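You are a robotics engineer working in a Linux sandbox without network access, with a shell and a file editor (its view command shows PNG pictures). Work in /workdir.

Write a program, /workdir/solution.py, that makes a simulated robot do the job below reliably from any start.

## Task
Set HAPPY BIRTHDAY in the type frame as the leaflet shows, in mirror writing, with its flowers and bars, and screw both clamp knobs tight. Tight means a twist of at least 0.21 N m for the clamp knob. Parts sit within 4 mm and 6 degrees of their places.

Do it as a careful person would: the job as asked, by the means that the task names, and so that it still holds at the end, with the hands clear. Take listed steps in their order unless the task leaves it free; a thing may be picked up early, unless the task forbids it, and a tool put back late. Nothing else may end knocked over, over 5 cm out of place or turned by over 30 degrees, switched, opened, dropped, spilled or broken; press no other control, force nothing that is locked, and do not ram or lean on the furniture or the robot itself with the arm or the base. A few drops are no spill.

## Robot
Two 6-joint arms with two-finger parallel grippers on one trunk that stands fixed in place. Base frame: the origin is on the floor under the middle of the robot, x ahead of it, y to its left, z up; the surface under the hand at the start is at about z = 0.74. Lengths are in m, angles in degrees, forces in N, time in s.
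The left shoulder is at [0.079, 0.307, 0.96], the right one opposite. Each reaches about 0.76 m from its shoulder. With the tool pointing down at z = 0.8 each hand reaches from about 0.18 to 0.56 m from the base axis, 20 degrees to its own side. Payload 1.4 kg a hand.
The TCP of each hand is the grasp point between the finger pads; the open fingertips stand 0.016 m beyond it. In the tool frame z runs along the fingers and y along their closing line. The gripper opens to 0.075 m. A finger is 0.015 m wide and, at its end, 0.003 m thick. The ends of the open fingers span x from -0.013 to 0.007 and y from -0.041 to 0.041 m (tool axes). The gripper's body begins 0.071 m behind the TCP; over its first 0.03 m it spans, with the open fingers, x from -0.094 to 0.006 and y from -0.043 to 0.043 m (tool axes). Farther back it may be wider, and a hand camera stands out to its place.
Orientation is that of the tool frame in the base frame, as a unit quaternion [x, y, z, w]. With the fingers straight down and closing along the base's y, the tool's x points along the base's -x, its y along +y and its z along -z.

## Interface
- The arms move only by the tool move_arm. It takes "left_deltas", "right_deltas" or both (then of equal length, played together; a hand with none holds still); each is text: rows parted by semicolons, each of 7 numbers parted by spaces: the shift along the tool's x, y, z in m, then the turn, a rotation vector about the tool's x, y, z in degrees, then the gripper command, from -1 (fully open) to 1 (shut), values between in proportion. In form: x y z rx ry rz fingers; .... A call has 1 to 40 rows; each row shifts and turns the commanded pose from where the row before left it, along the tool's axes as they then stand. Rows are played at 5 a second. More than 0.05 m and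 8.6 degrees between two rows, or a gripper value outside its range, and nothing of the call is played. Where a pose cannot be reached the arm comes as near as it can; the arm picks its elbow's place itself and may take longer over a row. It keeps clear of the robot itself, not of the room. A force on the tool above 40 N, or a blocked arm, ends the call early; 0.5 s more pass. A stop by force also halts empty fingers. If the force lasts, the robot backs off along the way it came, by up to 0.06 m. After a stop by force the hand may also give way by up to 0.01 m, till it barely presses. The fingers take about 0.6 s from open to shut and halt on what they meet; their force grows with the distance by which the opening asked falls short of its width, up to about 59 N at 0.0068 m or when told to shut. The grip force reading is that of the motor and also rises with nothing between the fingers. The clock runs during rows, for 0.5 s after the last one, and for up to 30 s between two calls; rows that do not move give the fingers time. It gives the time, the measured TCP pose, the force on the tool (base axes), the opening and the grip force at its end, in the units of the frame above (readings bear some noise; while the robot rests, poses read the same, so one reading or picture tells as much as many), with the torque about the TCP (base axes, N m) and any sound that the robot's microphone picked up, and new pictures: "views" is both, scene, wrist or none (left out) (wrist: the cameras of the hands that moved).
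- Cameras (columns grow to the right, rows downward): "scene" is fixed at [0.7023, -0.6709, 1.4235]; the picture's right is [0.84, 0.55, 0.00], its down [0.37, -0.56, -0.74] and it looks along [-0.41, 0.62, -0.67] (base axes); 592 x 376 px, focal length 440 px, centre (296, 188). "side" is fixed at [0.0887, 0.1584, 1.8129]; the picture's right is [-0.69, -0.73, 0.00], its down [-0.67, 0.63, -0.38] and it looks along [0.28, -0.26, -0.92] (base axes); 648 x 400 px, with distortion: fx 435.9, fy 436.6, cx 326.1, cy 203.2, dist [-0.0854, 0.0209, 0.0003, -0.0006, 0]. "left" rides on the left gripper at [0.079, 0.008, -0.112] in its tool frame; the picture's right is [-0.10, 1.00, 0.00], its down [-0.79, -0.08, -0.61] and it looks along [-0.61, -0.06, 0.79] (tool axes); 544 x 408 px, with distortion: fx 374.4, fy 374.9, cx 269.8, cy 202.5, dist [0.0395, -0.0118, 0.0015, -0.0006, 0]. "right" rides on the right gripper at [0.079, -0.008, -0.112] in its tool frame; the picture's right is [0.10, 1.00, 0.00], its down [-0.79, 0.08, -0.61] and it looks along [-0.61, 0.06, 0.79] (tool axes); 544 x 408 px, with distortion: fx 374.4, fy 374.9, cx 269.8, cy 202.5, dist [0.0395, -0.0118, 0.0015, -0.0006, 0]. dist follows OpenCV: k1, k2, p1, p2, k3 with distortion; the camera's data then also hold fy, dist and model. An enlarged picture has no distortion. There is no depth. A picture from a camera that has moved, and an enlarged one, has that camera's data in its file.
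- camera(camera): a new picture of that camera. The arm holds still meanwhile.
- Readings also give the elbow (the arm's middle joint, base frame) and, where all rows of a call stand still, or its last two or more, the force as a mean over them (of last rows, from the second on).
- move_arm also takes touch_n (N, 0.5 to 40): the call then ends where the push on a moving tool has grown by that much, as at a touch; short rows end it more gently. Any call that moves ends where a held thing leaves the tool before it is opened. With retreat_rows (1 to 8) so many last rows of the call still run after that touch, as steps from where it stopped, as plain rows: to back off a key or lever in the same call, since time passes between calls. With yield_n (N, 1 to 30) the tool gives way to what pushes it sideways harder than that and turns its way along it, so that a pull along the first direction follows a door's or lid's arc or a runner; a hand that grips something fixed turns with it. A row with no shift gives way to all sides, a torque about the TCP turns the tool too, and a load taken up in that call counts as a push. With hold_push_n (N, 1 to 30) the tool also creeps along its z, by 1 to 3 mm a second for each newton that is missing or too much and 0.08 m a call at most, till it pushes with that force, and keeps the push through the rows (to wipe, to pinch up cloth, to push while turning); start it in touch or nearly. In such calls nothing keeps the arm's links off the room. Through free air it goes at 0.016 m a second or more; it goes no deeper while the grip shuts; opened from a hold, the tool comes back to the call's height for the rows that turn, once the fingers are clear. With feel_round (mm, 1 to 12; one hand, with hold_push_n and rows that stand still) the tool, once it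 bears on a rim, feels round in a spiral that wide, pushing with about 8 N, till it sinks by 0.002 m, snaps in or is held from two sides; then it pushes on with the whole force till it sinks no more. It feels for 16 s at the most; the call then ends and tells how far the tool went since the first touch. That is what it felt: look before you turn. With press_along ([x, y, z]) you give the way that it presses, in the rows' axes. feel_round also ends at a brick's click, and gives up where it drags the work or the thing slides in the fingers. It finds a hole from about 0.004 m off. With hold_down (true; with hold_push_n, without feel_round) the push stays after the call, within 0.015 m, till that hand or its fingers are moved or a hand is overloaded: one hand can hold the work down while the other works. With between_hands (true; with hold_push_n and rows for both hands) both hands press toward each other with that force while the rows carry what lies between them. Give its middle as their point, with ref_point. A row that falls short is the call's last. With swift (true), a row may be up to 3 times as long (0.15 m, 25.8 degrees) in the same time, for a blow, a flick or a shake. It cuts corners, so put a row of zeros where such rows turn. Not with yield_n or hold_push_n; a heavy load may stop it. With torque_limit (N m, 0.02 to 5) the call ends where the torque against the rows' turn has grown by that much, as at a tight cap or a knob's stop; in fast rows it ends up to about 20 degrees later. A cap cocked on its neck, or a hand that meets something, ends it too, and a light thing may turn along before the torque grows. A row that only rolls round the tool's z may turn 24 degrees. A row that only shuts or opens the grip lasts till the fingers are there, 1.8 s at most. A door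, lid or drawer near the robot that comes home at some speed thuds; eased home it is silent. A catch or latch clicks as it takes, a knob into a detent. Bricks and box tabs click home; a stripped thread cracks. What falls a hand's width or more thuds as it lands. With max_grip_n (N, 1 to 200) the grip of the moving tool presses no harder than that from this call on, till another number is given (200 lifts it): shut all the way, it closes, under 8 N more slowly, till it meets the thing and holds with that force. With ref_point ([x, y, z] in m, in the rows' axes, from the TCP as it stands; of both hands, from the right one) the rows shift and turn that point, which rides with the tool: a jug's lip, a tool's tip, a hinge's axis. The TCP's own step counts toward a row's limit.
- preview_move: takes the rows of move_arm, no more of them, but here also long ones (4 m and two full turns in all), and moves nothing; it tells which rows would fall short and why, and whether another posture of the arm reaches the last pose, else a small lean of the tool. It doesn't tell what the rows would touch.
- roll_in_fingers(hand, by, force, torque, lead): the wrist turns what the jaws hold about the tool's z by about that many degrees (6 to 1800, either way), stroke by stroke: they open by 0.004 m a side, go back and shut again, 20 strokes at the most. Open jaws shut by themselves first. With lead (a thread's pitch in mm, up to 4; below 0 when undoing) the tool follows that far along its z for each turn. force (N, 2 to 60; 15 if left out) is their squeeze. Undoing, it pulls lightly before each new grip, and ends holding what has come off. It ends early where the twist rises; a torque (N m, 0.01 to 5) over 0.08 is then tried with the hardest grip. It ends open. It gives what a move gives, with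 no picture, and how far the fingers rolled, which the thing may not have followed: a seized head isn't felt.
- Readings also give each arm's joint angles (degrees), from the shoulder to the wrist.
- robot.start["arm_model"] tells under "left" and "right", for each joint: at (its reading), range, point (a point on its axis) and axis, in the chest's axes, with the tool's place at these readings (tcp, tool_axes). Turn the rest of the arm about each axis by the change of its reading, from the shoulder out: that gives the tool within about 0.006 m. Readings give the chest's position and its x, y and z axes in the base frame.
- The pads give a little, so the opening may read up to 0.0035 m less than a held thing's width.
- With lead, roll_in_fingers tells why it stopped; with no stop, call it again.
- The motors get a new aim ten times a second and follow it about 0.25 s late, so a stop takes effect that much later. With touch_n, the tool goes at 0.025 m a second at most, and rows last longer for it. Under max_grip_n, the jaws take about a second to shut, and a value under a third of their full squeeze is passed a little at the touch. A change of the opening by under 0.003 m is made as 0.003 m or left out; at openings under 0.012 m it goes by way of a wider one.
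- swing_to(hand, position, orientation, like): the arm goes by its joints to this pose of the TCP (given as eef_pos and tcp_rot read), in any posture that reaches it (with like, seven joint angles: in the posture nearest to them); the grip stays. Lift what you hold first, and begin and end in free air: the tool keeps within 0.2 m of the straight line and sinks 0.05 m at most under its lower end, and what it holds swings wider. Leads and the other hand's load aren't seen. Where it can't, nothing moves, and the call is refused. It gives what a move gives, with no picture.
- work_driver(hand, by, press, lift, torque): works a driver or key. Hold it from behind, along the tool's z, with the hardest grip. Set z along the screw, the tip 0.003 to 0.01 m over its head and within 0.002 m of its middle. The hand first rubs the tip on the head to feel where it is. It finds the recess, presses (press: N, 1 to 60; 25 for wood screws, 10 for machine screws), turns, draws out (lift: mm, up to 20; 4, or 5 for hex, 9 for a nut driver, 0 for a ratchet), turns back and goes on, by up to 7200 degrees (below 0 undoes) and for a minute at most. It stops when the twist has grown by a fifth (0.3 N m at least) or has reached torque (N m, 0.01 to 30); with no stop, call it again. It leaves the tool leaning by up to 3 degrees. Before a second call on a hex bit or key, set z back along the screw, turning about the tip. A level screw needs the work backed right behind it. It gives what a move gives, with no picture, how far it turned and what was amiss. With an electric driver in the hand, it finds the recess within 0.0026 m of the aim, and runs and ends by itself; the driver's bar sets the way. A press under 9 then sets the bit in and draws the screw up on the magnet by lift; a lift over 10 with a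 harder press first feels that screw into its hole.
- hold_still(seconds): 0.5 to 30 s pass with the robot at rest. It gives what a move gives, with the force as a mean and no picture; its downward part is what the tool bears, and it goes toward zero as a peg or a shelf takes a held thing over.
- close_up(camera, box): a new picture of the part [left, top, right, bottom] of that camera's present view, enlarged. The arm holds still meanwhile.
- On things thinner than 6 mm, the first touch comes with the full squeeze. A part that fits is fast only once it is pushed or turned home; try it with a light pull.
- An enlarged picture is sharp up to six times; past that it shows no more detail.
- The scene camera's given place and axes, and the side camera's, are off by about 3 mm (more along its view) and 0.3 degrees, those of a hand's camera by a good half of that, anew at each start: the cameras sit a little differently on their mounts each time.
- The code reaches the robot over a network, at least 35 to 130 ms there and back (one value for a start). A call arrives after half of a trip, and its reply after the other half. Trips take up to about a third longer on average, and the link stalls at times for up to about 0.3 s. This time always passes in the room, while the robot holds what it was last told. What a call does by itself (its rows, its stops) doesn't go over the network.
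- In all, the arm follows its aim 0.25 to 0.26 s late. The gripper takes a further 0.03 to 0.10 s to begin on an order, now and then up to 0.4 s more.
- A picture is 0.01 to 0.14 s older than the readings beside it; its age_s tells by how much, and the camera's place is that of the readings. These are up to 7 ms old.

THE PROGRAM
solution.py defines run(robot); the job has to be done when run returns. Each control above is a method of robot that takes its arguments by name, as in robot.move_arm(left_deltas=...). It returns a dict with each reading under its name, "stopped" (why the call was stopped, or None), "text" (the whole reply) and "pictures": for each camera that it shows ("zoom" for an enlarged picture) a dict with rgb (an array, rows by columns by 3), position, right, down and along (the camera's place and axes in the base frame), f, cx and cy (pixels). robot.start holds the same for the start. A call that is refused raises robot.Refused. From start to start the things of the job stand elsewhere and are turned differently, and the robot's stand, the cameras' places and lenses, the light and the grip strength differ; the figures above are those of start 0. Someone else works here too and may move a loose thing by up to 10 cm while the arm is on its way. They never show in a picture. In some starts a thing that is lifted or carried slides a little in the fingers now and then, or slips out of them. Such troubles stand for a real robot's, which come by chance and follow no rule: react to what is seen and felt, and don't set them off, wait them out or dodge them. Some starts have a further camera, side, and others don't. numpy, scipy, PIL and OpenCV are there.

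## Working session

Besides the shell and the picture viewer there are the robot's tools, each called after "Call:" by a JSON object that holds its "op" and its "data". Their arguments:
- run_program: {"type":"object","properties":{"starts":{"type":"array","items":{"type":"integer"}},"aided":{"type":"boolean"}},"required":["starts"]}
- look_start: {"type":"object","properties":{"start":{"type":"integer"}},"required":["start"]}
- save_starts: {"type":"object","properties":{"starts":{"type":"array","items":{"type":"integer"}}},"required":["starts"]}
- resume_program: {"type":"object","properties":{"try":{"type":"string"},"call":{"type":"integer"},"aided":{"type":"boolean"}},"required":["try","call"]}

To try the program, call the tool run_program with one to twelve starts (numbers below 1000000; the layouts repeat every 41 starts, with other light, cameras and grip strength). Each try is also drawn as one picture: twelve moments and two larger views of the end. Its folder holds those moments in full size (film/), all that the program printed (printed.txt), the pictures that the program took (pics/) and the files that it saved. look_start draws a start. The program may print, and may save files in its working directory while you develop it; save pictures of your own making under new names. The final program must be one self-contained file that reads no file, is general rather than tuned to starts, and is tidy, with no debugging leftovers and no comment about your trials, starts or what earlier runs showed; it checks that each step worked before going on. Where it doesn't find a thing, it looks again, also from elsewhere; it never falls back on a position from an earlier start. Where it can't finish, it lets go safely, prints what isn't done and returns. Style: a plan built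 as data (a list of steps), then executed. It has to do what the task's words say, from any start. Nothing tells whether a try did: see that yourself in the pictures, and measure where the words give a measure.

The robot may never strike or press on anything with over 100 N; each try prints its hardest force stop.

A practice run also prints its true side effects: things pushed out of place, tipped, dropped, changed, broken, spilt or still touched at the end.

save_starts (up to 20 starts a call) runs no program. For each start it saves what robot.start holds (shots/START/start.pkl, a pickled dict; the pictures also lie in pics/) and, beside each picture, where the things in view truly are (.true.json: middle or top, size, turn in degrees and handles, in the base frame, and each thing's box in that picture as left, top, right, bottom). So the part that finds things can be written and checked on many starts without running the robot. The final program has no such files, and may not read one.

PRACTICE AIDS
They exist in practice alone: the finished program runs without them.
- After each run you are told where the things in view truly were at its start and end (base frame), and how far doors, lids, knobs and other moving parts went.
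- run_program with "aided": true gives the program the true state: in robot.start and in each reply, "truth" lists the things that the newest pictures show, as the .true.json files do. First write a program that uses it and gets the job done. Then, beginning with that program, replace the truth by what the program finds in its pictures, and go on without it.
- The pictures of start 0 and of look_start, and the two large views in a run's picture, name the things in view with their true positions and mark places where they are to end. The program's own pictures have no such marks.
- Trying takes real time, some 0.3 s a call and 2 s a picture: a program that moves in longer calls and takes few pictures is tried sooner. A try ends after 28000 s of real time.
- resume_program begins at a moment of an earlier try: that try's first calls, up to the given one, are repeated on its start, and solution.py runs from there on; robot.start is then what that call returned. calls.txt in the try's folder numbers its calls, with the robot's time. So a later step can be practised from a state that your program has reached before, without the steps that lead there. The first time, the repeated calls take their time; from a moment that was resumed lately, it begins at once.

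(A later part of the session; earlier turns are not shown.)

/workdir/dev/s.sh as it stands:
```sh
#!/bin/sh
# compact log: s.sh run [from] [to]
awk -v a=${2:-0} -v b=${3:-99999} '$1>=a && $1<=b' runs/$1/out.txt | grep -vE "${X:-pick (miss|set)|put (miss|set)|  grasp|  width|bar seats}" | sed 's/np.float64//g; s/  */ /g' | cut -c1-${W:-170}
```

```bash
cd /workdir; X='scan|pick (miss|set)|put (miss|set)|  grasp|  width|bar seats' W=230 sh dev/s.sh 027_start19 284 | head -70; ls shots/19 shots/19/pics
```

```text
 308 574 locate * [ 0.51 -0.038 0.777] 0.21 [0.31]
 311 588 locate * [ 0.528 -0.122 0.77 ] 0.11 [0.11 0.1 ]
 314 601 locate * [ 0.528 -0.134 0.763] 0.13 [0.11 0.09 0.13]
 316 604 locate * [0.57 0.07 0.749] 0.2 [ nan nan nan 0.34]
 319 618 locate * [0.558 0.16 0.763] 0.23 [ nan nan nan nan 0.42]
 321 626 locate * [0.696 0.196 0.784] 0.21 [ nan nan nan nan nan 0.39]
 323 632 locate * [0.696 0.196 0.784] 0.31 [ nan nan nan nan nan 0.39 0.48]
 325 638 locate * [0.696 0.196 0.784] 0.31 [ nan nan nan nan nan 0.39 0.48 nan]
 327 640 locate * [0.696 0.19 0.784] 0.3 [ nan nan nan nan nan 0.35 0.49 nan 0.34]
 329 644 locate * [0.696 0.202 0.784] 0.31 [ nan nan nan nan nan 0.36 0.47 nan nan 0.38]
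 331 648 locate * [0.696 0.202 0.784] 0.32 [ nan nan nan nan nan 0.36 0.47 nan nan 0.38 0.47]
 333 650 locate * [0.696 0.202 0.784] 0.33 [ nan nan nan nan nan 0.36 0.47 nan nan 0.38 0.47 0.48]
 333 650 located * False [0.706 0.189 0.784] [-0.81 -0.53 -0.25] 172 ([245, 245, 245, 245, 243, 243], 353)
 333 650 righting None
 333 650 bring in * [0.715 0.193] None ((2.5), 'left', array([0.712, 0.189, 0.799]), array([-0.042, 0. , 0. ]), array([ 0.796, 0.144, -0.588]), array([ 0.178, -0.984, -0. ]))
 340 670 stroke from [-0.5 0. 2. -0.3 0.9 -0. ]
 341 673 stroked [-0.2 2. -0.8 -0.1 0.5 0.4]
 346 680 locate * [0.696 0.196 0.784] 0.16 [0.21]
 348 684 locate * [0.69 0.088 0.784] 0.17 [ nan 0.26]
 350 689 locate * [0.69 0.088 0.784] 0.21 [ nan 0.26 0.22]
 352 695 locate * [0.696 0.196 0.784] 0.23 [0.21 nan nan 0.26]
 354 700 locate * [0.69 0.082 0.784] 0.2 [ nan 0.24 0.18 0.21 nan]
 356 703 locate * [0.69 0.088 0.784] 0.2 [ nan 0.26 0.22 0.14 nan 0.21]
 358 710 locate * [0.696 0.196 0.784] 0.18 [0.21 nan nan 0.26 0.07 nan nan]
 360 717 locate * [0.69 0.082 0.784] 0.17 [ nan 0.24 0.18 0.21 nan 0.17 0.1 nan]
 362 721 locate * [0.69 0.166 0.784] 0.18 [0.1 0.23 nan 0.17 nan 0.12 nan nan 0.21]
 364 724 locate * [0.696 0.202 0.784] 0.18 [0.18 nan nan 0.18 0.12 nan nan 0.09 0.26 0.17]
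 366 728 locate * [0.696 0.202 0.784] 0.19 [0.18 nan nan 0.18 0.12 nan nan 0.09 0.26 0.17 0.25]
 366 728 located * False [0.715 0.192 0.785] [-0.72 -0.09 0.69] -149 ([58, 58, 53, 52, 52, 50], 99)
 366 728 righting ((23.6), 'left', 9.36, array([ 0.78, -0.15, -0.6 ]), array([-0., -0., 1.]), array([-0., -0., 1.]))
 375 743 TROUBLE set * of *HAPPY* the fingers did not close on the *
 418 846 locate * [0.522 0.172 0.756] 0.29 [0.5]
 420 851 locate * [0.69 0.082 0.784] 0.15 [0.22 nan]
 422 854 locate * [0.69 0.082 0.784] 0.15 [0.22 nan nan]
 424 858 locate * [0.69 0.082 0.784] 0.15 [0.22 nan nan nan]
 426 861 locate * [0.69 0.082 0.784] 0.15 [0.22 nan nan nan nan]
 428 865 locate * [0.69 0.088 0.784] 0.15 [0.19 nan nan nan nan 0.15]
 430 869 locate * [0.696 0.202 0.784] 0.17 [ nan nan nan nan nan nan 0.23]
 432 872 locate * [0.696 0.208 0.784] 0.17 [ nan nan nan nan nan nan 0.21 0.13]
 434 876 locate * [0.504 0.052 0.784] 0.28 [ nan nan nan nan nan nan nan nan 0.49]
 436 882 locate * [0.504 0.016 0.749] 0.27 [ nan nan nan nan nan nan nan nan 0.48 nan]
 438 885 locate * [0.51 0.022 0.763] 0.17 [ nan nan nan nan nan nan nan nan 0.37 0.21 0.12]
 440 889 locate * [ 0.438 -0.062 0.784] 0.46 [ nan nan nan nan nan nan nan nan nan nan nan 0.87]
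 443 901 locate * [ 0.468 -0.092 0.749] 0.45 [ nan nan nan nan nan nan nan nan nan nan nan 0.85 nan]
 445 904 locate * [0.51 0.022 0.756] 0.18 [ nan nan nan nan nan nan nan nan 0.43 0.18 0.1 0.19 0.24 nan]
 445 904 located * False [ 0.498 -0.028 0.752] [ 0.04 0.12 -0.99] -145 ([-59, -71, -96, -101, -102, -123], 1)
 445 904 righting None
 445 904 bring in * [ 0.498 -0.029] None None
 445 904 TROUBLE set * of *HAPPY* the * is out of reach
 485 1004 locate * [0.51 0.022 0.756] 0.19 [0.24]
 488 1016 locate * [0.504 0.022 0.756] 0.32 [0.19 0.56]
 490 1020 locate * [0.51 0.022 0.756] 0.24 [0.24 0.32 0.14]
 492 1024 locate * [0.51 0.022 0.756] 0.21 [0.24 0.32 0.14 0.11]
 492 1024 located * False [ 0.486 -0.014 0.759] [-0.21 0.92 -0.34] -86 ([-49, -49, -52, -69, -70, -70], -25)
 492 1024 righting ((35.6), 'right', 9.0, array([ 0.33, 0.1 , -0.94]), array([ 0., 1., -0.]), array([ 0., 1., -0.]))
 499 1046 TROUBLE set * of *HAPPY* the fingers did not close on the *
 540 1142 locate * [0.51 0.154 0.777] 0.28 [0.47]
 543 1154 locate * [ 0.51 -0.014 0.77 ] 0.27 [0.38 nan]
 545 1156 locate * [0.504 0.022 0.763] 0.3 [0.18 nan 0.55]
 547 1161 locate * [ 0.468 -0.116 0.749] 0.41 [ nan nan nan 0.66]
 550 1172 locate * [0.498 0.022 0.763] 0.28 [0.09 nan 0.67 0.31 nan]
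 552 1176 locate * [0.522 0.208 0.756] 0.31 [ nan nan nan nan nan 0.54]
 555 1188 locate * [0.51 0.022 0.749] 0.24 [0.16 nan 0.32 0.34 0.18 0.2 nan]
 555 1188 located * False [ 0.511 -0.014 0.753] [-0.05 -0.01 -1. ] 154 ([-54, -61, -67, -67, -69, -69], -11)
 555 1188 righting None
 555 1188 bring in * [ 0.511 -0.015] None None
 555 1188 TROUBLE set * of *HAPPY* the * is out of reach
 593 1274 locate * [0.534 0.01 0.756] 0.1 [0.12]
 595 1278 locate * [0.684 0.034 0.784] 0.16 [ nan 0.25]
 598 1289 locate * [0.684 0.034 0.784] 0.19 [ nan 0.25 0.21]
shots/19:
pics
start.pkl

shots/19/pics:
000_left.json
000_left.png
000_left.true.json
000_right.json
000_right.png
000_right.true.json
000_scene.json
000_scene.png
000_scene.true.json
000_side.json
000_side.png
000_side.true.json
```

Call:
{"op": "look_start", "data": {"start": 19}}

```text
clock: 0.0
left_eef_pos: [0.2716, 0.0287, 0.988]
left_tcp_rot: [0.007, 1.0, -0.001, 0.006]
left_contact_force: [0.0, 0.6, -0.3]
left_ft_torque: [-0.02, -0.04, 0.01]
left_grip_width: 0.0749
left_grip_force: 0.1
left_joint angles: [46.9, 22.3, 0.0, 76.0, 81.3, 90.4, 46.2]
left_elbow: [0.1419, 0.212, 1.204]
right_eef_pos: [0.3133, -0.2395, 1.0169]
right_tcp_rot: [-0.002, 1.0, 0.005, 0.001]
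right_contact_force: [-0.5, -0.2, -0.2]
right_ft_torque: [-0.03, -0.03, 0.0]
right_grip_width: 0.0749
right_grip_force: 0.1
right_joint angles: [11.3, 7.2, 0.0, 88.5, 84.1, 89.4, 11.0]
right_elbow: [0.112, -0.2899, 1.2219]
chest position: [0.0001, -0.0001, 0.9601]
chest axes: [[1.0, -0.0004, 0.0], [0.0004, 1.0, 0.0], [0.0, 0.0, 1.0]]
pictures: runs/028_start19/pics/000_scene.png, runs/028_start19/pics/000_right.png, runs/028_start19/pics/000_left.png, runs/028_start19/pics/000_side.png
```

View /workdir/runs/028_start19/pics/000_scene.png

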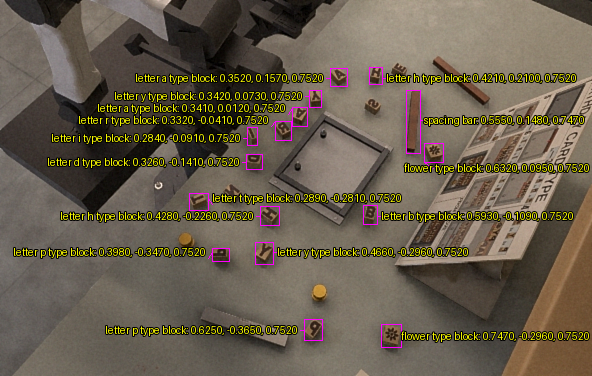

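View /workdir/runs/028_start19/pics/000_side.png

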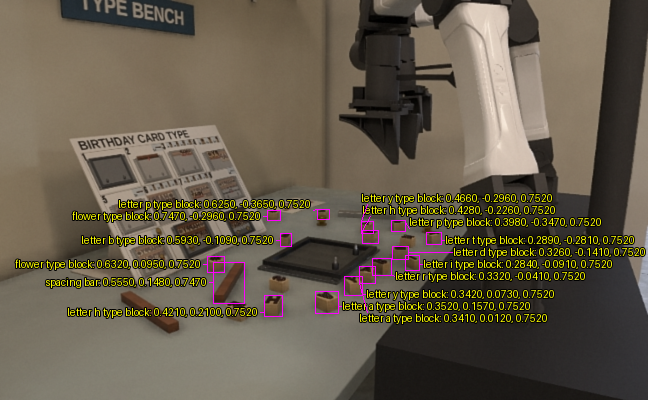

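```bash
cd /workdir; cat dev/mont.py; cat dev/again.py; python3 dev/mont.py 3 0.45 runs/027_start19/o00{27,29,31,34,36,38,40,43,45,47,49,51}.jpg
```

```text
import os
import sys, cv2, numpy as np, os
def mont(files,out,cols=3,scale=1):
    ims=[cv2.imread(f) if isinstance(f,str) else f[:,:,::-1].copy() for f in files]
    for f,im in zip(files,ims):
        if isinstance(f,str): cv2.putText(im,os.path.basename(f)[:-4],(5,15),0,.5,(0,255,255),1)
    H=max(i.shape[0] for i in ims);W=max(i.shape[1] for i in ims)
    ims=[cv2.copyMakeBorder(i,0,H-i.shape[0],0,W-i.shape[1],0) for i in ims]
    cols=min(cols,len(ims))
    while len(ims)%cols: ims.append(np.zeros_like(ims[0]))
    m=np.vstack([np.hstack(ims[j:j+cols]) for j in range(0,len(ims),cols)])
    if scale!=1: m=cv2.resize(m,None,fx=scale,fy=scale,interpolation=cv2.INTER_AREA if scale<1 else cv2.INTER_CUBIC)
    cv2.imwrite(out,m)
if __name__=='__main__':
    mont([f for f in sys.argv[3:] if os.path.exists(f)],'/workdir/tmp/a.png',int(sys.argv[1]),float(sys.argv[2]))
"""replay a logged run with the present solution.py (or the run's own with -o); output goes to tmp/again"""
import sys,os,pickle,shutil,cv2,glob
class End(BaseException): pass
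class Fake:
    replaying=True
    class Refused(Exception): pass
    def __init__(s,d,upto=1e9):
        s.files=sorted(glob.glob(d+'/pics/*.png'),key=lambda f:int(os.path.basename(f).split('_')[0]))
        s.f=open(d+'/log.pkl','rb');s.start=s.fat(pickle.load(s.f));s.k=0;s.upto=upto
    def fat(s,r):
        for name,p in r.get('pictures',{}).items():
            f=next(f for f in s.files if f.endswith('_'+name+'.png'));s.files.remove(f)
            if p['rgb'] is None: p['rgb']=cv2.imread(f)[...,::-1].copy()
        return r
    def __getattr__(s,name):
        def call(**kw):
            if s.k>=s.upto: raise End('upto')
            try: n,k,r=pickle.load(s.f)
            except EOFError: raise End('end of log')
            s.k+=1
            if n!=name or set(k)!=set(kw): raise End('call %d differs: %s %s'%(s.k,n,name))
            if 'refused' in r: raise s.Refused(r['refused'])
            return s.fat(r)
        return call
def again(d,upto=1e9,own=True,patch=None,pics=True):
    d=os.path.abspath(d);src=d+'/solution.py' if own else '/workdir/solution.py'
    shutil.rmtree('/workdir/tmp/again',ignore_errors=True);os.makedirs('/workdir/tmp/again');shutil.copy(src,'/workdir/tmp/sol_again.py')
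    sys.path.insert(0,'/workdir/tmp');sys.modules.pop('sol_again',None);import importlib;importlib.invalidate_caches();import sol_again as S
    os.chdir('/workdir/tmp/again');jobs=[]
    init=S.Typesetter.__init__
    def ini(self,robot): init(self,robot);jobs.append(self)
    S.Typesetter.__init__=ini
    if not pics: S.Typesetter.look=S._look
    if patch: patch(S)
    try: S.run(Fake(d,upto))
    except End as e: print('replay:',e)
    os.chdir('/workdir')
    return S,jobs[0]
if __name__=='__main__': again(sys.argv[1],own='-n' not in sys.argv)
```

View /workdir/tmp/a.png

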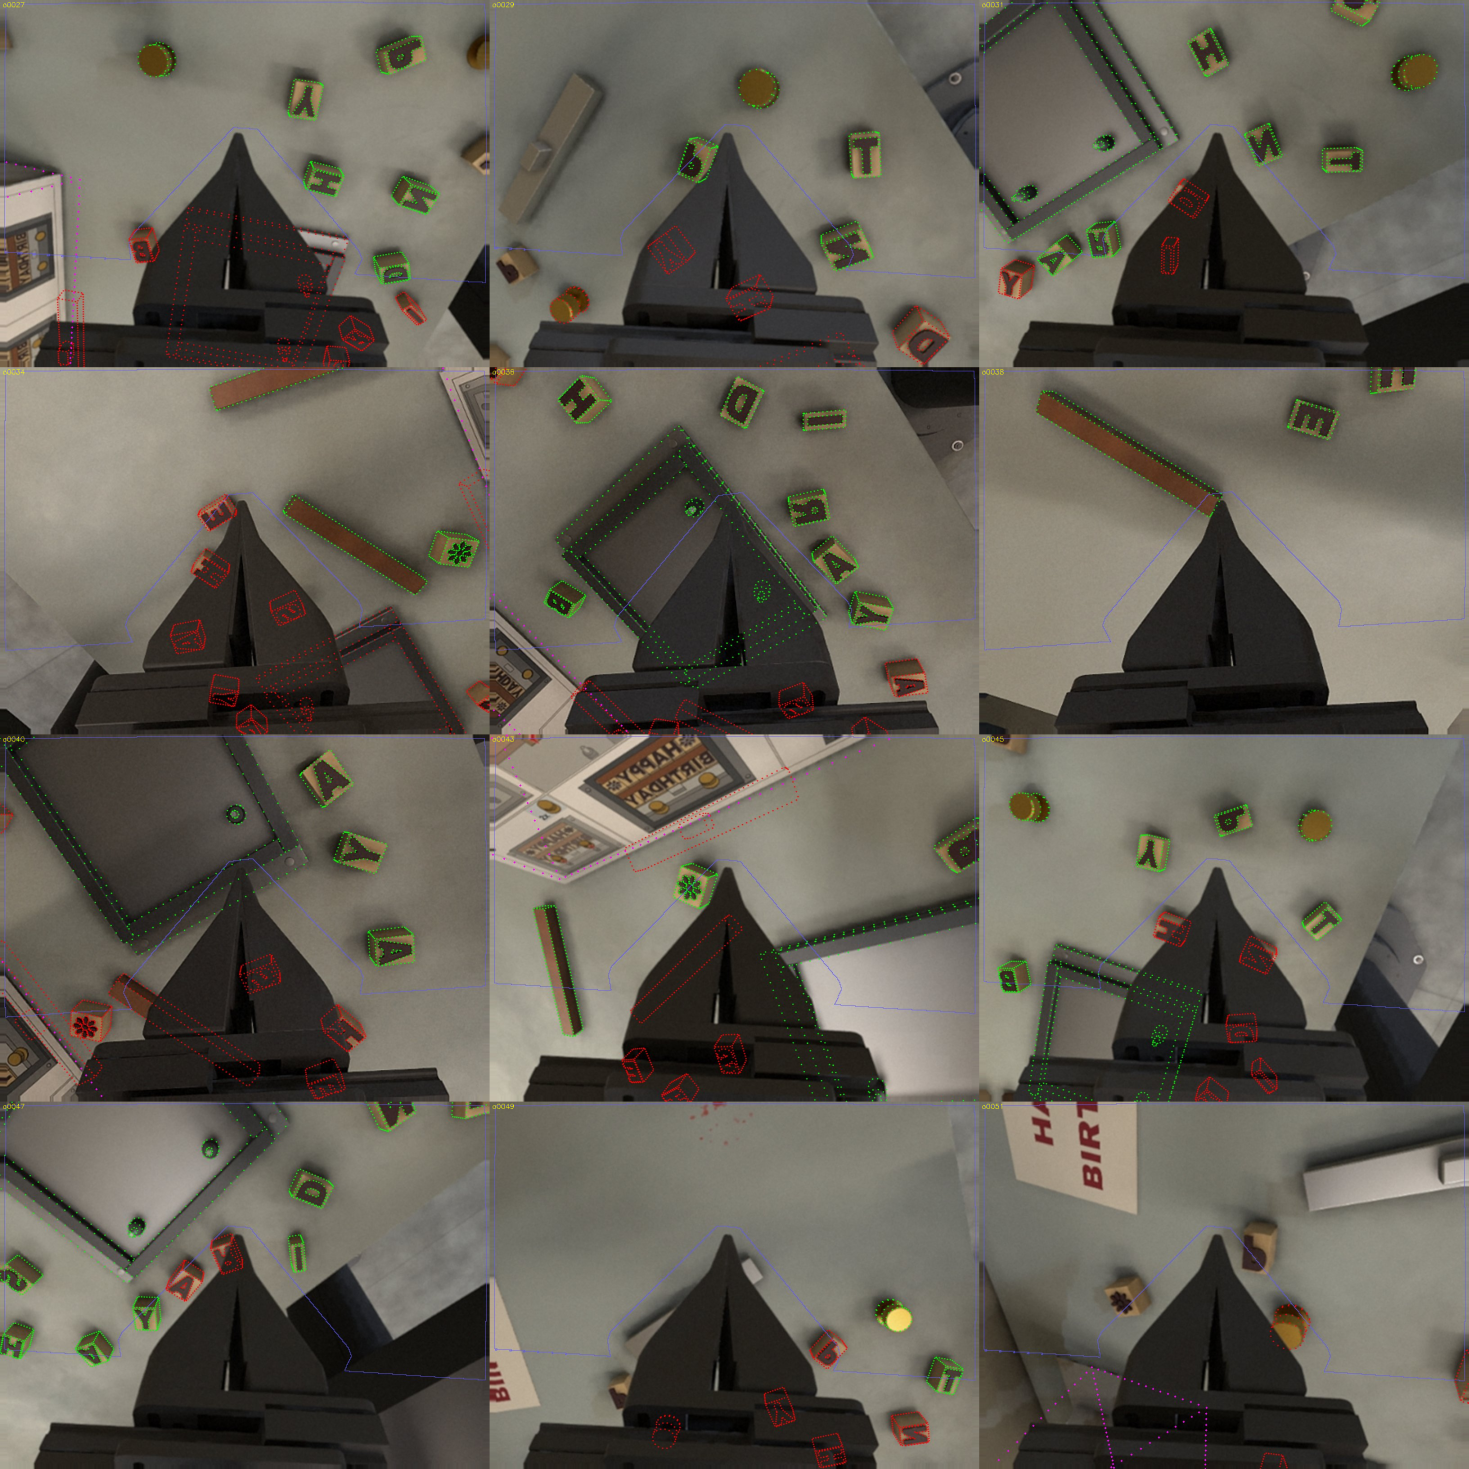

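```bash
cd /workdir; X='pick (miss|set)|put (miss|set|down)|  grasp|  width|bar seats|lies True|== set|move [A-Z*] .* direct' W=200 sh dev/s.sh 027_start17 | awk '!/scan/ || NR<24' | head -120
```

```text
 0 0 == find the type frame
 20 49 frame [0.507 0.05 0.74 ] easel [((0.7163098173169975), array([0.696, 0.05 ]), (-0.02181661564992912))]
 20 49 == find the parts
 24 58 scan {'*': 1, 'H': 1, 'A': 1, 'Y': 1, 'I': 1, 'R': 1, 'bar': 2, 'clamp': 1, 'knob': 2} 1
 26 64 scan {'H': 1, 'Y': 1, 'I': 1, 'R': 1, 'bar': 1, 'clamp': 1, 'knob': 2} 8
 28 69 scan {'H': 1, 'Y': 1, 'I': 1, 'R': 1, 'clamp': 1, 'knob': 2} 0
 31 77 scan {'H': 1, 'Y': 1, 'I': 1, 'R': 1, 'clamp': 1, 'knob': 2} 0
 34 88 scan {'H': 1, 'Y': 1, 'I': 1, 'clamp': 1, 'knob': 2} 0
 36 97 scan {'H': 1, 'I': 1, 'clamp': 1, 'knob': 2} 0
 39 108 scan {'clamp': 1, 'knob': 2} 0
 41 112 scan {'clamp': 1, 'knob': 2} 0
 43 116 scan {'clamp': 1, 'knob': 2} 0
 46 128 scan {'clamp': 1, 'knob': 2} 0
 48 136 scan {'clamp': 1, 'knob': 2} 0
 51 146 scan {'clamp': 1, 'knob': 1} 0
 53 150 scan {'clamp': 1, 'knob': 1} 0
 55 154 scan {'clamp': 1, 'knob': 1} 0
 57 158 scan {'clamp': 1, 'knob': 1} 0
 60 169 scan {'clamp': 1, 'knob': 1} 0
 63 178 scan {'clamp': 1, 'knob': 1} 0
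 65 184 scan {'clamp': 1, 'knob': 1} 0
 68 194 scan {'clamp': 1, 'knob': 1} 0
 70 198 scan {'clamp': 1, 'knob': 1} 0
 70 198 == fetch the parts behind the frame
 70 198 == lay spacing bar 1
 70 198 move bar left cost 3.3 direct [0.47 0.462] [24.533 -0. 22.377] [-0.342 0. -0.94 ] 0.036000000000000004
 95 243 inspected -0.00036987620102991916 [-0.4 -0.5 -0. 0. -0. -0. ]
 118 276 lies False [-0. 0. 0. -0. -0. -0.]
 120 280 inspected 0.0011002260820580046 [ 0.2 0.2 0. -0. 0. 0.1]
 188 390 move P right cost 7.6 relay [ 0.34 -0.194] [-1.794 0. 26.831] [ 0.174 0. -0.985] 0.0479
 249 492 lies False [-0. -0. 0. -0. -0. 0.]
 251 496 inspected 0.0008380665026627692 [-0.2 1. 0. -0. -0. -1.9]
 276 532 == lay spacing bar 2
 276 532 move bar left cost 3.4 direct [0.591 0.431] [ 7.134 -0. 21.356] [-0.5 0. -0.866] 0.036000000000000004
 300 573 inspected 0.0005810107598876882 [-1.3 -0.2 -0.1 0. -0. 0.2]
 300 573 == close up the first row
 300 573 short [(7.4)]
 300 573 push 0.2237497625942576 left
 305 581 stroke from [-0.1 1.1 -0.4 0.2 -0. 0.1]
 306 584 stroked [-5.5 -0.6 -2.3 0.3 1.2 -0.2]
 311 591 short [(0.2)]
 431 785 lies False [-0. 0. -0. 0. -0. -0.]
 434 791 inspected 0.0002789877917939833 [-2.1 0.9 0. -0. -0. 1.2]
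 434 791 move D right cost 12.9 relay [ 0.646 -0.092] [-0. -9.519 22.299] [ 0. 0.643 -0.766] 0.039
 524 936 lies False [ 0. -0. 0. 0. 0. -0.]
 527 948 inspected 0.002266445351632441 [ 0.2 0.9 0. 0. -0. -0.5]
 527 948 == close up the second row
 527 948 short [(0.3), (0.5), (0.3), (0.4), (2.3), (0.1), (0.3), (0.1)]
 527 948 push 0.09261240763980277 left
 533 959 stroke from [-1.4 1.2 -1.4 0.5 -0.2 0.2]
 534 961 stroked [-5.8 -0.5 -0.8 0.1 0.8 -0.2]
 539 969 short [(0.3), (0.5), (0.3), (0.5), (0.1), (0.2), (0.3), (0.2)]
 539 969 == lay the clamp bar
 580 1079 locate clamp [0.468 0.022 0.749] 0.46 [0.68]
 582 1083 locate clamp [0.468 0.028 0.756] 0.51 [0.68 0.5 ]
 585 1096 locate clamp [0.468 0.07 0.756] 0.6 [0.64 nan 0.72]
 587 1100 locate clamp [0.468 0.046 0.756] 0.53 [0.64 nan 0.69 0.4 ]
 590 1113 locate clamp [0.468 0.046 0.756] 0.53 [0.64 nan 0.69 0.4 0.49]
 590 1113 located clamp False [0.462 0.066 0.752] [ 0.01 -1. 0.08] 90 ([23, -26, -43, -55, -63, -93], 113)
 590 1113 righting ((2.8), 'left', 1.6400000000000001, array([ 0.64, 0.02, -0.77]), array([-0., -0., 1.]), array([-0., -0., 1.]))
 598 1138 TROUBLE lay the clamp bar the fingers did not close on the clamp
 640 1243 locate clamp [0.666 0.106 0.784] 0.44 [0.78]
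 643 1256 locate clamp [0.468 0.064 0.763] 0.39 [0.49 0.34]
 645 1260 locate clamp [0.468 0.064 0.763] 0.46 [0.49 0.34 0.55]
 647 1266 locate clamp [0.468 0.064 0.756] 0.47 [0.49 0.34 0.54 0.45]
 649 1269 locate clamp [0.468 0.076 0.749] 0.46 [0.48 0.28 0.48 0.58 nan]
 651 1276 locate clamp [ 0.564 -0.086 0.784] 0.45 [ nan nan nan nan nan 0.79]
 653 1280 locate clamp [ 0.558 -0.122 0.756] 0.59 [ nan nan nan nan nan 0.78 0.83]
 656 1292 locate clamp [ 0.558 -0.128 0.756] 0.54 [ nan nan nan nan nan 0.79 0.83 0.5 ]
 658 1298 locate clamp [ 0.558 -0.128 0.756] 0.55 [ nan nan nan nan nan 0.79 0.83 0.5 0.66]
 660 1304 locate clamp [ 0.564 -0.212 0.756] 0.54 [ nan nan nan nan nan nan 0.84 nan nan 0.71]
 662 1308 locate clamp [ 0.696 -0.158 0.784] 0.54 [ nan nan nan nan nan nan nan 0.77 nan nan 0.79]
 664 1314 locate clamp [ 0.69 -0.14 0.77] 0.54 [ nan nan nan nan nan nan 0.71 0.69 nan nan 0.76 0.69]
 666 1317 locate clamp [ 0.696 -0.14 0.777] 0.55 [ nan nan nan nan nan nan nan 0.71 nan nan 0.75 0.69 0.75]
 668 1320 locate clamp [ 0.696 -0.14 0.784] 0.55 [ nan nan nan nan nan nan nan 0.68 nan nan 0.75 0.71 0.76 0.69]
 670 1325 locate clamp [ 0.696 -0.14 0.784] 0.55 [ nan nan nan nan nan nan nan 0.68 nan nan 0.75 0.71 0.76 0.69 nan]
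 672 1328 locate clamp [ 0.816 -0.266 0.777] 0.56 [ nan nan nan nan nan nan nan nan nan nan nan nan nan nan 0.82 0.85]
 674 1333 locate clamp [ 0.84 -0.296 0.749] 0.58 [ nan nan nan nan nan nan nan nan nan nan nan nan nan nan nan 0.89 0.86]
 674 1333 TROUBLE lay the clamp bar there is no place left to look from
 714 1438 locate clamp [0.474 0.088 0.749] 0.38 [0.54]
 717 1450 locate clamp [0.462 0.118 0.749] 0.48 [0.53 0.58]
 719 1455 locate clamp [0.462 0.082 0.749] 0.43 [0.41 0.62 0.29]
 721 1459 locate clamp [0.648 0.16 0.784] 0.46 [ nan nan nan 0.81]
 723 1462 locate clamp [0.462 0.052 0.749] 0.45 [0.26 0.58 nan 0.57 nan]
 725 1467 locate clamp [0.462 0.052 0.749] 0.52 [0.26 0.58 nan 0.57 nan 0.73]
 725 1467 located clamp False [0.467 0.049 0.75 ] [0. 0. 1.] 90 ([274, 271, 268, 250, 246, 217], 536)
 725 1467 righting ((0.5), 'left', 0.09, array([ 0.26, 0. , -0.97]), array([-0., 0., 1.]), array([-0., 0., 1.]))
 731 1484 TROUBLE lay the clamp bar the fingers did not close on the clamp
 773 1592 locate clamp [0.468 0.076 0.756] 0.49 [0.7]
 775 1601 locate clamp [0.456 0.076 0.784] 0.47 [0.7 nan]
 778 1614 locate clamp [0.462 0.082 0.763] 0.61 [0.67 nan 0.7 ]
 781 1626 locate clamp [0.468 0.112 0.756] 0.59 [0.68 nan 0.7 nan]
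 783 1630 locate clamp [0.456 0.106 0.784] 0.58 [0.67 nan 0.69 nan nan]
 785 1633 locate clamp [0.468 0.094 0.749] 0.4 [0.63 nan 0.67 0.48 0.13 0.39]
 785 1633 located clamp False [ 0.573 -0.105 0.767] [ 0.01 0.11 -0.99] -132 ([-38, -194, -222, -227, -231, -235], 0)
 785 1633 righting ((32.8), 'left', 4.8464, array([ 0.44, -0.57, -0.69]), array([-0., 1., -0.]), array([-0., 1., -0.]))
 792 1658 TROUBLE lay the clamp bar the fingers did not close on the clamp
 833 1767 locate clamp [ 0.558 -0.128 0.777] 0.54 [0.78]
 836 1779 locate clamp [ 0.558 -0.134 0.763] 0.63 [0.77 0.65]
 838 1784 locate clamp [ 0.558 -0.134 0.756] 0.67 [0.76 0.65 0.7 ]
 840 1790 locate clamp [ 0.558 -0.14 0.756] 0.68 [0.77 0.64 0.7 0.71]
 840 1790 located clamp True [ 0.562 -0.184 0.754] [0. 0. 1.] -87 ([1356, 1343, 1342, 1142, 1132, 1125], 1396)
 846 1808 move clamp right cost 1.3 direct [ 0.561 -0.182] [ 0. 9.519 32.699] [-0. -0.643 -0.766] 0.0417
 868 1850 inspected 0.000434757314138977 [-1. -0.6 -0. 0. 0. -0.5]
 868 1850 == start knob 1 on its stud
 868 1850 move knob right cost 6.8 direct [ 0.461 -0.39 ] [-1.794 0. 29.931] [ 0.174 0. -0.985] 0.043
 888 1885 knob pressed [148. -76.] [-55.101 -49.678 26.773]
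 890 1894 knob pulled [-56.86 -47.777 26.13 ] [-0.438 -1.807 0.936] [-1.1, -0.6, -8.3]
 892 1897 == screw knob 1 tight
 894 1905 knob seen True [-55.3 -50.1 26.3]
 897 1909 knob grip 0.7738163633005314 0.0248
 900 1919 stroke False 26.3 [148. -76.] [0.08, 0.03, 0.08] 0.0248
 905 1931 knob grip 0.16320821444568517 0.0248
 908 1941 stroke False 25.7 [148. -76.] [0.06, 0.11, 0.08] 0.0248
 911 1950 knob seen True [-55.3 -50.1 25.2]
 914 1954 knob grip 0.7601526927601245 0.0248
 917 1964 stroke False 25.2 [148. -76.] [0.05, 0.05, 0.08] 0.0248
 921 1975 knob grip 0.7827139484035329 0.0248
 924 1984 stroke False 24.5 [148. -76.] [0.02, 0.1, 0.04] 0.0248
 927 1994 knob seen True [-55.3 -50.1 23.9]
```

```bash
cd /workdir; X='scan|pick (miss|set)|put (miss|set|down)|  grasp|  width|bar seats|lies True|== set|knob grip|knob seen|stroke False' W=220 sh dev/s.sh 027_start17 927 | head -50; python3 dev/mont.py 4 0.36 runs/027_start17/o00{24,26,28,31,34,36,39,41,43,46,48,51,53,55,57,60,63,65,68,70}.jpg
```

```text
 979 2115 stroke True 21.1 [148. 124.] [0.3, 0.27, 0.22, 0.34, 0.44, 0.47] 0.0244
 983 2120 == start knob 2 on its stud
 983 2120 bring in knob [ 0.779 -0.229] None ((-2.8), 'right', array([ 0.798, -0.252, 0.752]), array([-0.027, 0.032, 0. ]), array([ 0.888, -0.068, -0.454]), array([ 0.076, 0.997, -0. ]))
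 992 2148 stroke from [ 0.2 -0.6 0.9 0.1 0.5 -0.1]
 993 2151 stroked [ 3.3 -2.7 1.3 -0.1 -0.3 -0.7]
 998 2159 bring in knob [ 0.772 -0.199] None ((1.6), 'right', array([ 0.794, -0.217, 0.752]), array([-0.021, 0.018, 0. ]), array([ 0.89 , -0.03 , -0.454]), array([-0.085, 0.969, -0.231]))
1005 2181 stroke from [ 0.3 0.1 0.1 -0.2 0.4 -0.2]
1006 2184 stroked [ 4.6 -4.6 6.3 -0. -1.1 -0.7]
1011 2191 bring in knob [ 0.766 -0.187] None ((-9.4), 'right', array([ 0.796, -0.176, 0.752]), array([-0.039, -0.014, 0. ]), array([ 0.891, -0.014, -0.454]), array([ 0.016, 1. , -0. ]))
1018 2213 TROUBLE start knob 2 on its stud the fingers do not get to the start of their stroke
1021 2217 bring in knob [ 0.766 -0.187] None ((-9.4), 'right', array([ 0.796, -0.176, 0.752]), array([-0.039, -0.014, 0. ]), array([ 0.891, -0.014, -0.454]), array([ 0.016, 1. , -0. ]))
1028 2235 stroke from [ 0.6 -0.3 3.4 0.1 -0.4 -0. ]
1029 2238 stroked [ 4.1 1.8 10.1 0.4 -1.4 0.2]
1038 2256 bring in knob [ 0.745 -0.197] ((6.1), 'right', array([ 0.772, 0.101, -0.627]), 2.6) None
1044 2272 TROUBLE start knob 2 on its stud the fingers did not close on the knob
1051 2285 bring in knob [ 0.747 -0.193] ((9.1), 'right', array([ 0.774, 0.089, -0.627]), 2.6) None
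1059 2302 TROUBLE start knob 2 on its stud the hand does not get to the knob
1062 2306 bring in knob [ 0.747 -0.193] ((14.1), 'right', array([ 0.774, 0.089, -0.627]), 2.6) ((-12.7), 'right', array([ 0.777, -0.182, 0.752]), array([-0.039, -0.014, 0. ]), array([ 0.891, -0.018, -0.454]), array([ 0.0
1069 2335 TROUBLE start knob 2 on its stud the fingers do not get to the start of their stroke
1072 2339 bring in knob [ 0.747 -0.193] ((14.1), 'right', array([ 0.774, 0.089, -0.627]), 2.6) ((-12.7), 'right', array([ 0.777, -0.182, 0.752]), array([-0.039, -0.014, 0. ]), array([ 0.891, -0.018, -0.454]), array([ 0.0
1079 2364 TROUBLE start knob 2 on its stud the fingers do not get to the start of their stroke
1082 2368 bring in knob [ 0.747 -0.193] ((14.1), 'right', array([ 0.774, 0.089, -0.627]), 2.6) ((-12.7), 'right', array([ 0.777, -0.182, 0.752]), array([-0.039, -0.014, 0. ]), array([ 0.891, -0.018, -0.454]), array([ 0.0
1089 2392 TROUBLE start knob 2 on its stud the fingers do not get to the start of their stroke
1092 2396 bring in knob [ 0.747 -0.193] ((14.1), 'right', array([ 0.774, 0.089, -0.627]), 2.6) ((-12.7), 'right', array([ 0.777, -0.182, 0.752]), array([-0.039, -0.014, 0. ]), array([ 0.891, -0.018, -0.454]), array([ 0.0
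1099 2420 TROUBLE start knob 2 on its stud the fingers do not get to the start of their stroke
```

View /workdir/tmp/a.png

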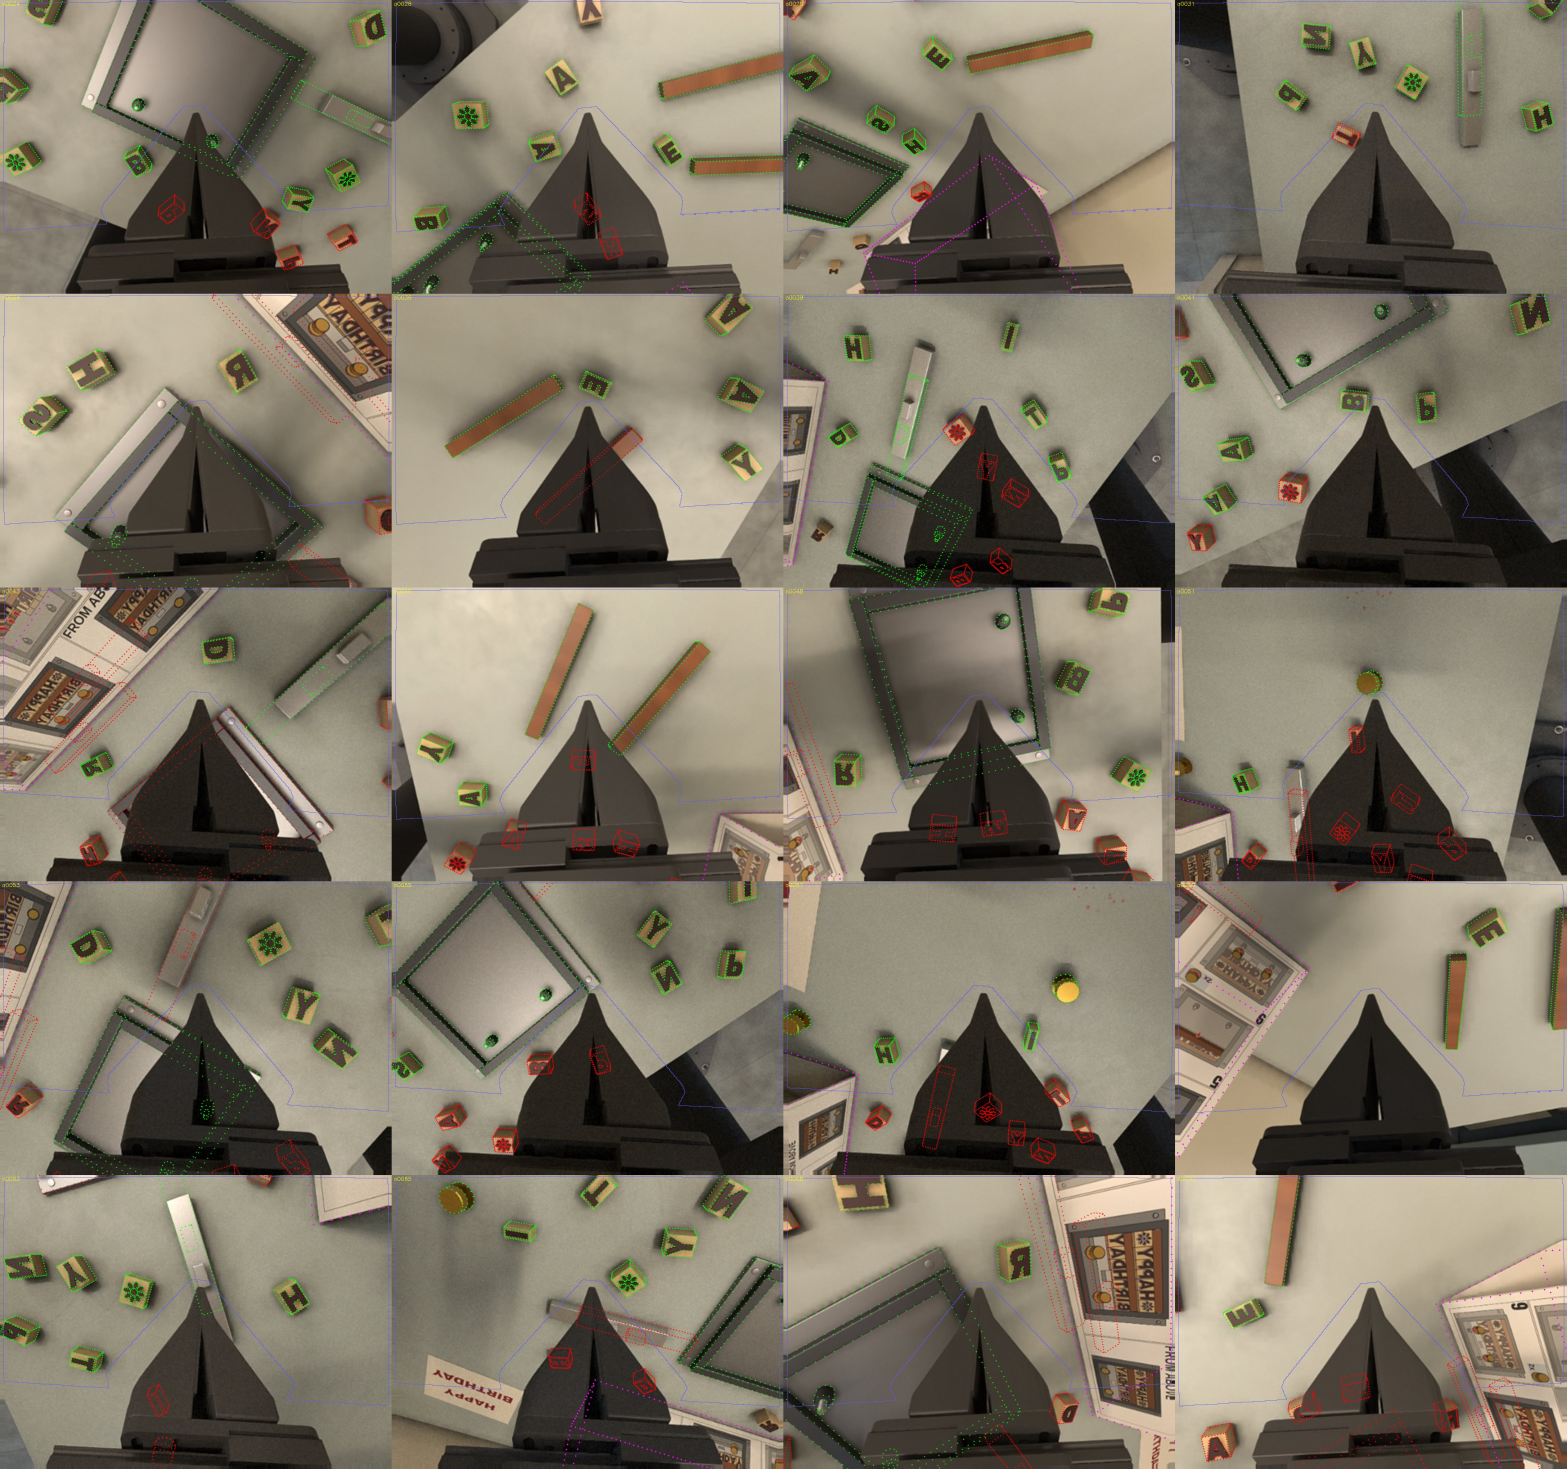

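```bash
cd /workdir; cat tmp/lg.py; python3 tmp/lg.py runs/027_start17 1011 1030 | cut -c1-260; python3 dev/mont.py 3 0.45 runs/027_start17/o{0987,0988,0989,0990,0998,1013,1014,1021,1024,1040,1041,1042,1043,1051,1053,1054,1055}.jpg; ls runs/027_start17 | grep -v '^[os][0-9]'
```

```text
import pickle,sys
d=sys.argv[1];a,b=int(sys.argv[2]),int(sys.argv[3])
f=open(d+'/log.pkl','rb');pickle.load(f);n=0
while n<b:
    try: name,kw,r=pickle.load(f)
    except EOFError: break
    n+=1
    if n>=a:
        h=next((k[:-7] for k in kw if k.endswith('_deltas')),kw.get('hand',kw.get('camera')))
        rows=kw.get(str(h)+'_deltas','')
        print(n,name,h,rows.count(';')+1,rows[-10:],{k:v for k,v in kw.items() if not k.endswith('deltas') and k not in('position','orientation','like')},*[r.get(k) for k in ('clock',h+'_grip_width',h+'_grip_force',h+'_contact_force',h+'_ft_torque','stopped')])
1011 camera right 1  {'camera': 'right'} None None None None None None
1012 move_arm right 13  1.0000000 {} 2204.4 0.0 34.4 [-5.3, -1.8, 1.8] [0.01, 0.09, 0.03] None
1013 camera right 1  {'camera': 'right'} None None None None None None
1014 move_arm right 9  1.0000000 {} 2207.0 0.0 34.3 [-8.9, -1.4, 3.1] [0.05, 0.03, -0.03] None
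1015 move_arm right 4  1.0000000 {} 2208.4 0.0 34.6 [0.4, 0.5, 0.1] [0.03, -0.06, 0.06] None
1016 move_arm right 4  1.0000000 {} 2209.8 0.0 34.3 [-7.2, -1.1, 0.9] [0.03, -0.05, 0.0] None
1017 move_arm right 4  1.0000000 {} 2211.2 0.0 33.6 [6.9, 0.5, -1.6] [-0.07, 0.06, 0.0] None
1018 move_arm right 4  1.0000000 {} 2212.6 0.0 34.1 [-2.2, -0.9, 1.1] [0.0, -0.05, 0.0] None
1019 move_arm right 8  1.0000000 {} 2214.9 0.0 34.4 [9.0, 0.8, -2.8] [0.0, -0.01, 0.02] None
1020 swing_to right 1  {'hand': 'right'} 2215.7 0.0 34.0 [-5.7, 0.2, 1.1] [0.05, -0.02, -0.03] None
1021 move_arm right 2  1.0000000 {} 2216.7 0.0 34.0 [-4.5, -0.8, -0.5] [0.05, -0.03, -0.01] None
1022 move_arm right 7  1.0000000 {} 2227.5 0.0 34.4 [9.2, 1.6, -3.2] [0.05, 0.09, 0.04] None
1023 camera right 1  {'camera': 'right'} None None None None None None
1024 move_arm right 9  1.0000000 {} 2230.1 0.0 34.7 [-6.4, -2.1, 2.6] [0.04, -0.08, -0.02] None
1025 move_arm right 3  1.0000000 {} 2231.3 0.0 34.0 [8.6, 0.7, -1.7] [-0.03, 0.08, 0.01] None
1026 move_arm right 4  1.0000000 {} 2232.7 0.0 34.2 [-4.2, -0.8, 0.3] [-0.01, -0.06, -0.01] None
1027 move_arm right 3  1.0000000 {} 2233.9 0.0 33.7 [3.7, 0.0, -1.4] [-0.01, -0.08, 0.01] None
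1028 move_arm right 3  1.0000000 {} 2235.2 0.0 34.2 [0.8, 0.1, -0.7] [0.02, -0.05, 0.01] None
1029 move_arm right 13  1.0000000 {} 2238.4 0.0 34.3 [6.8, 1.1, -3.3] [0.01, 0.02, -0.03] None
1030 move_arm right 3  1.0000000 {} 2239.6 0.0 34.0 [-6.3, -0.7, 2.3] [0.03, -0.08, 0.04] None
calls.txt
film
film.png
log.pkl
out.txt
pics
printed.txt
solution.py
```

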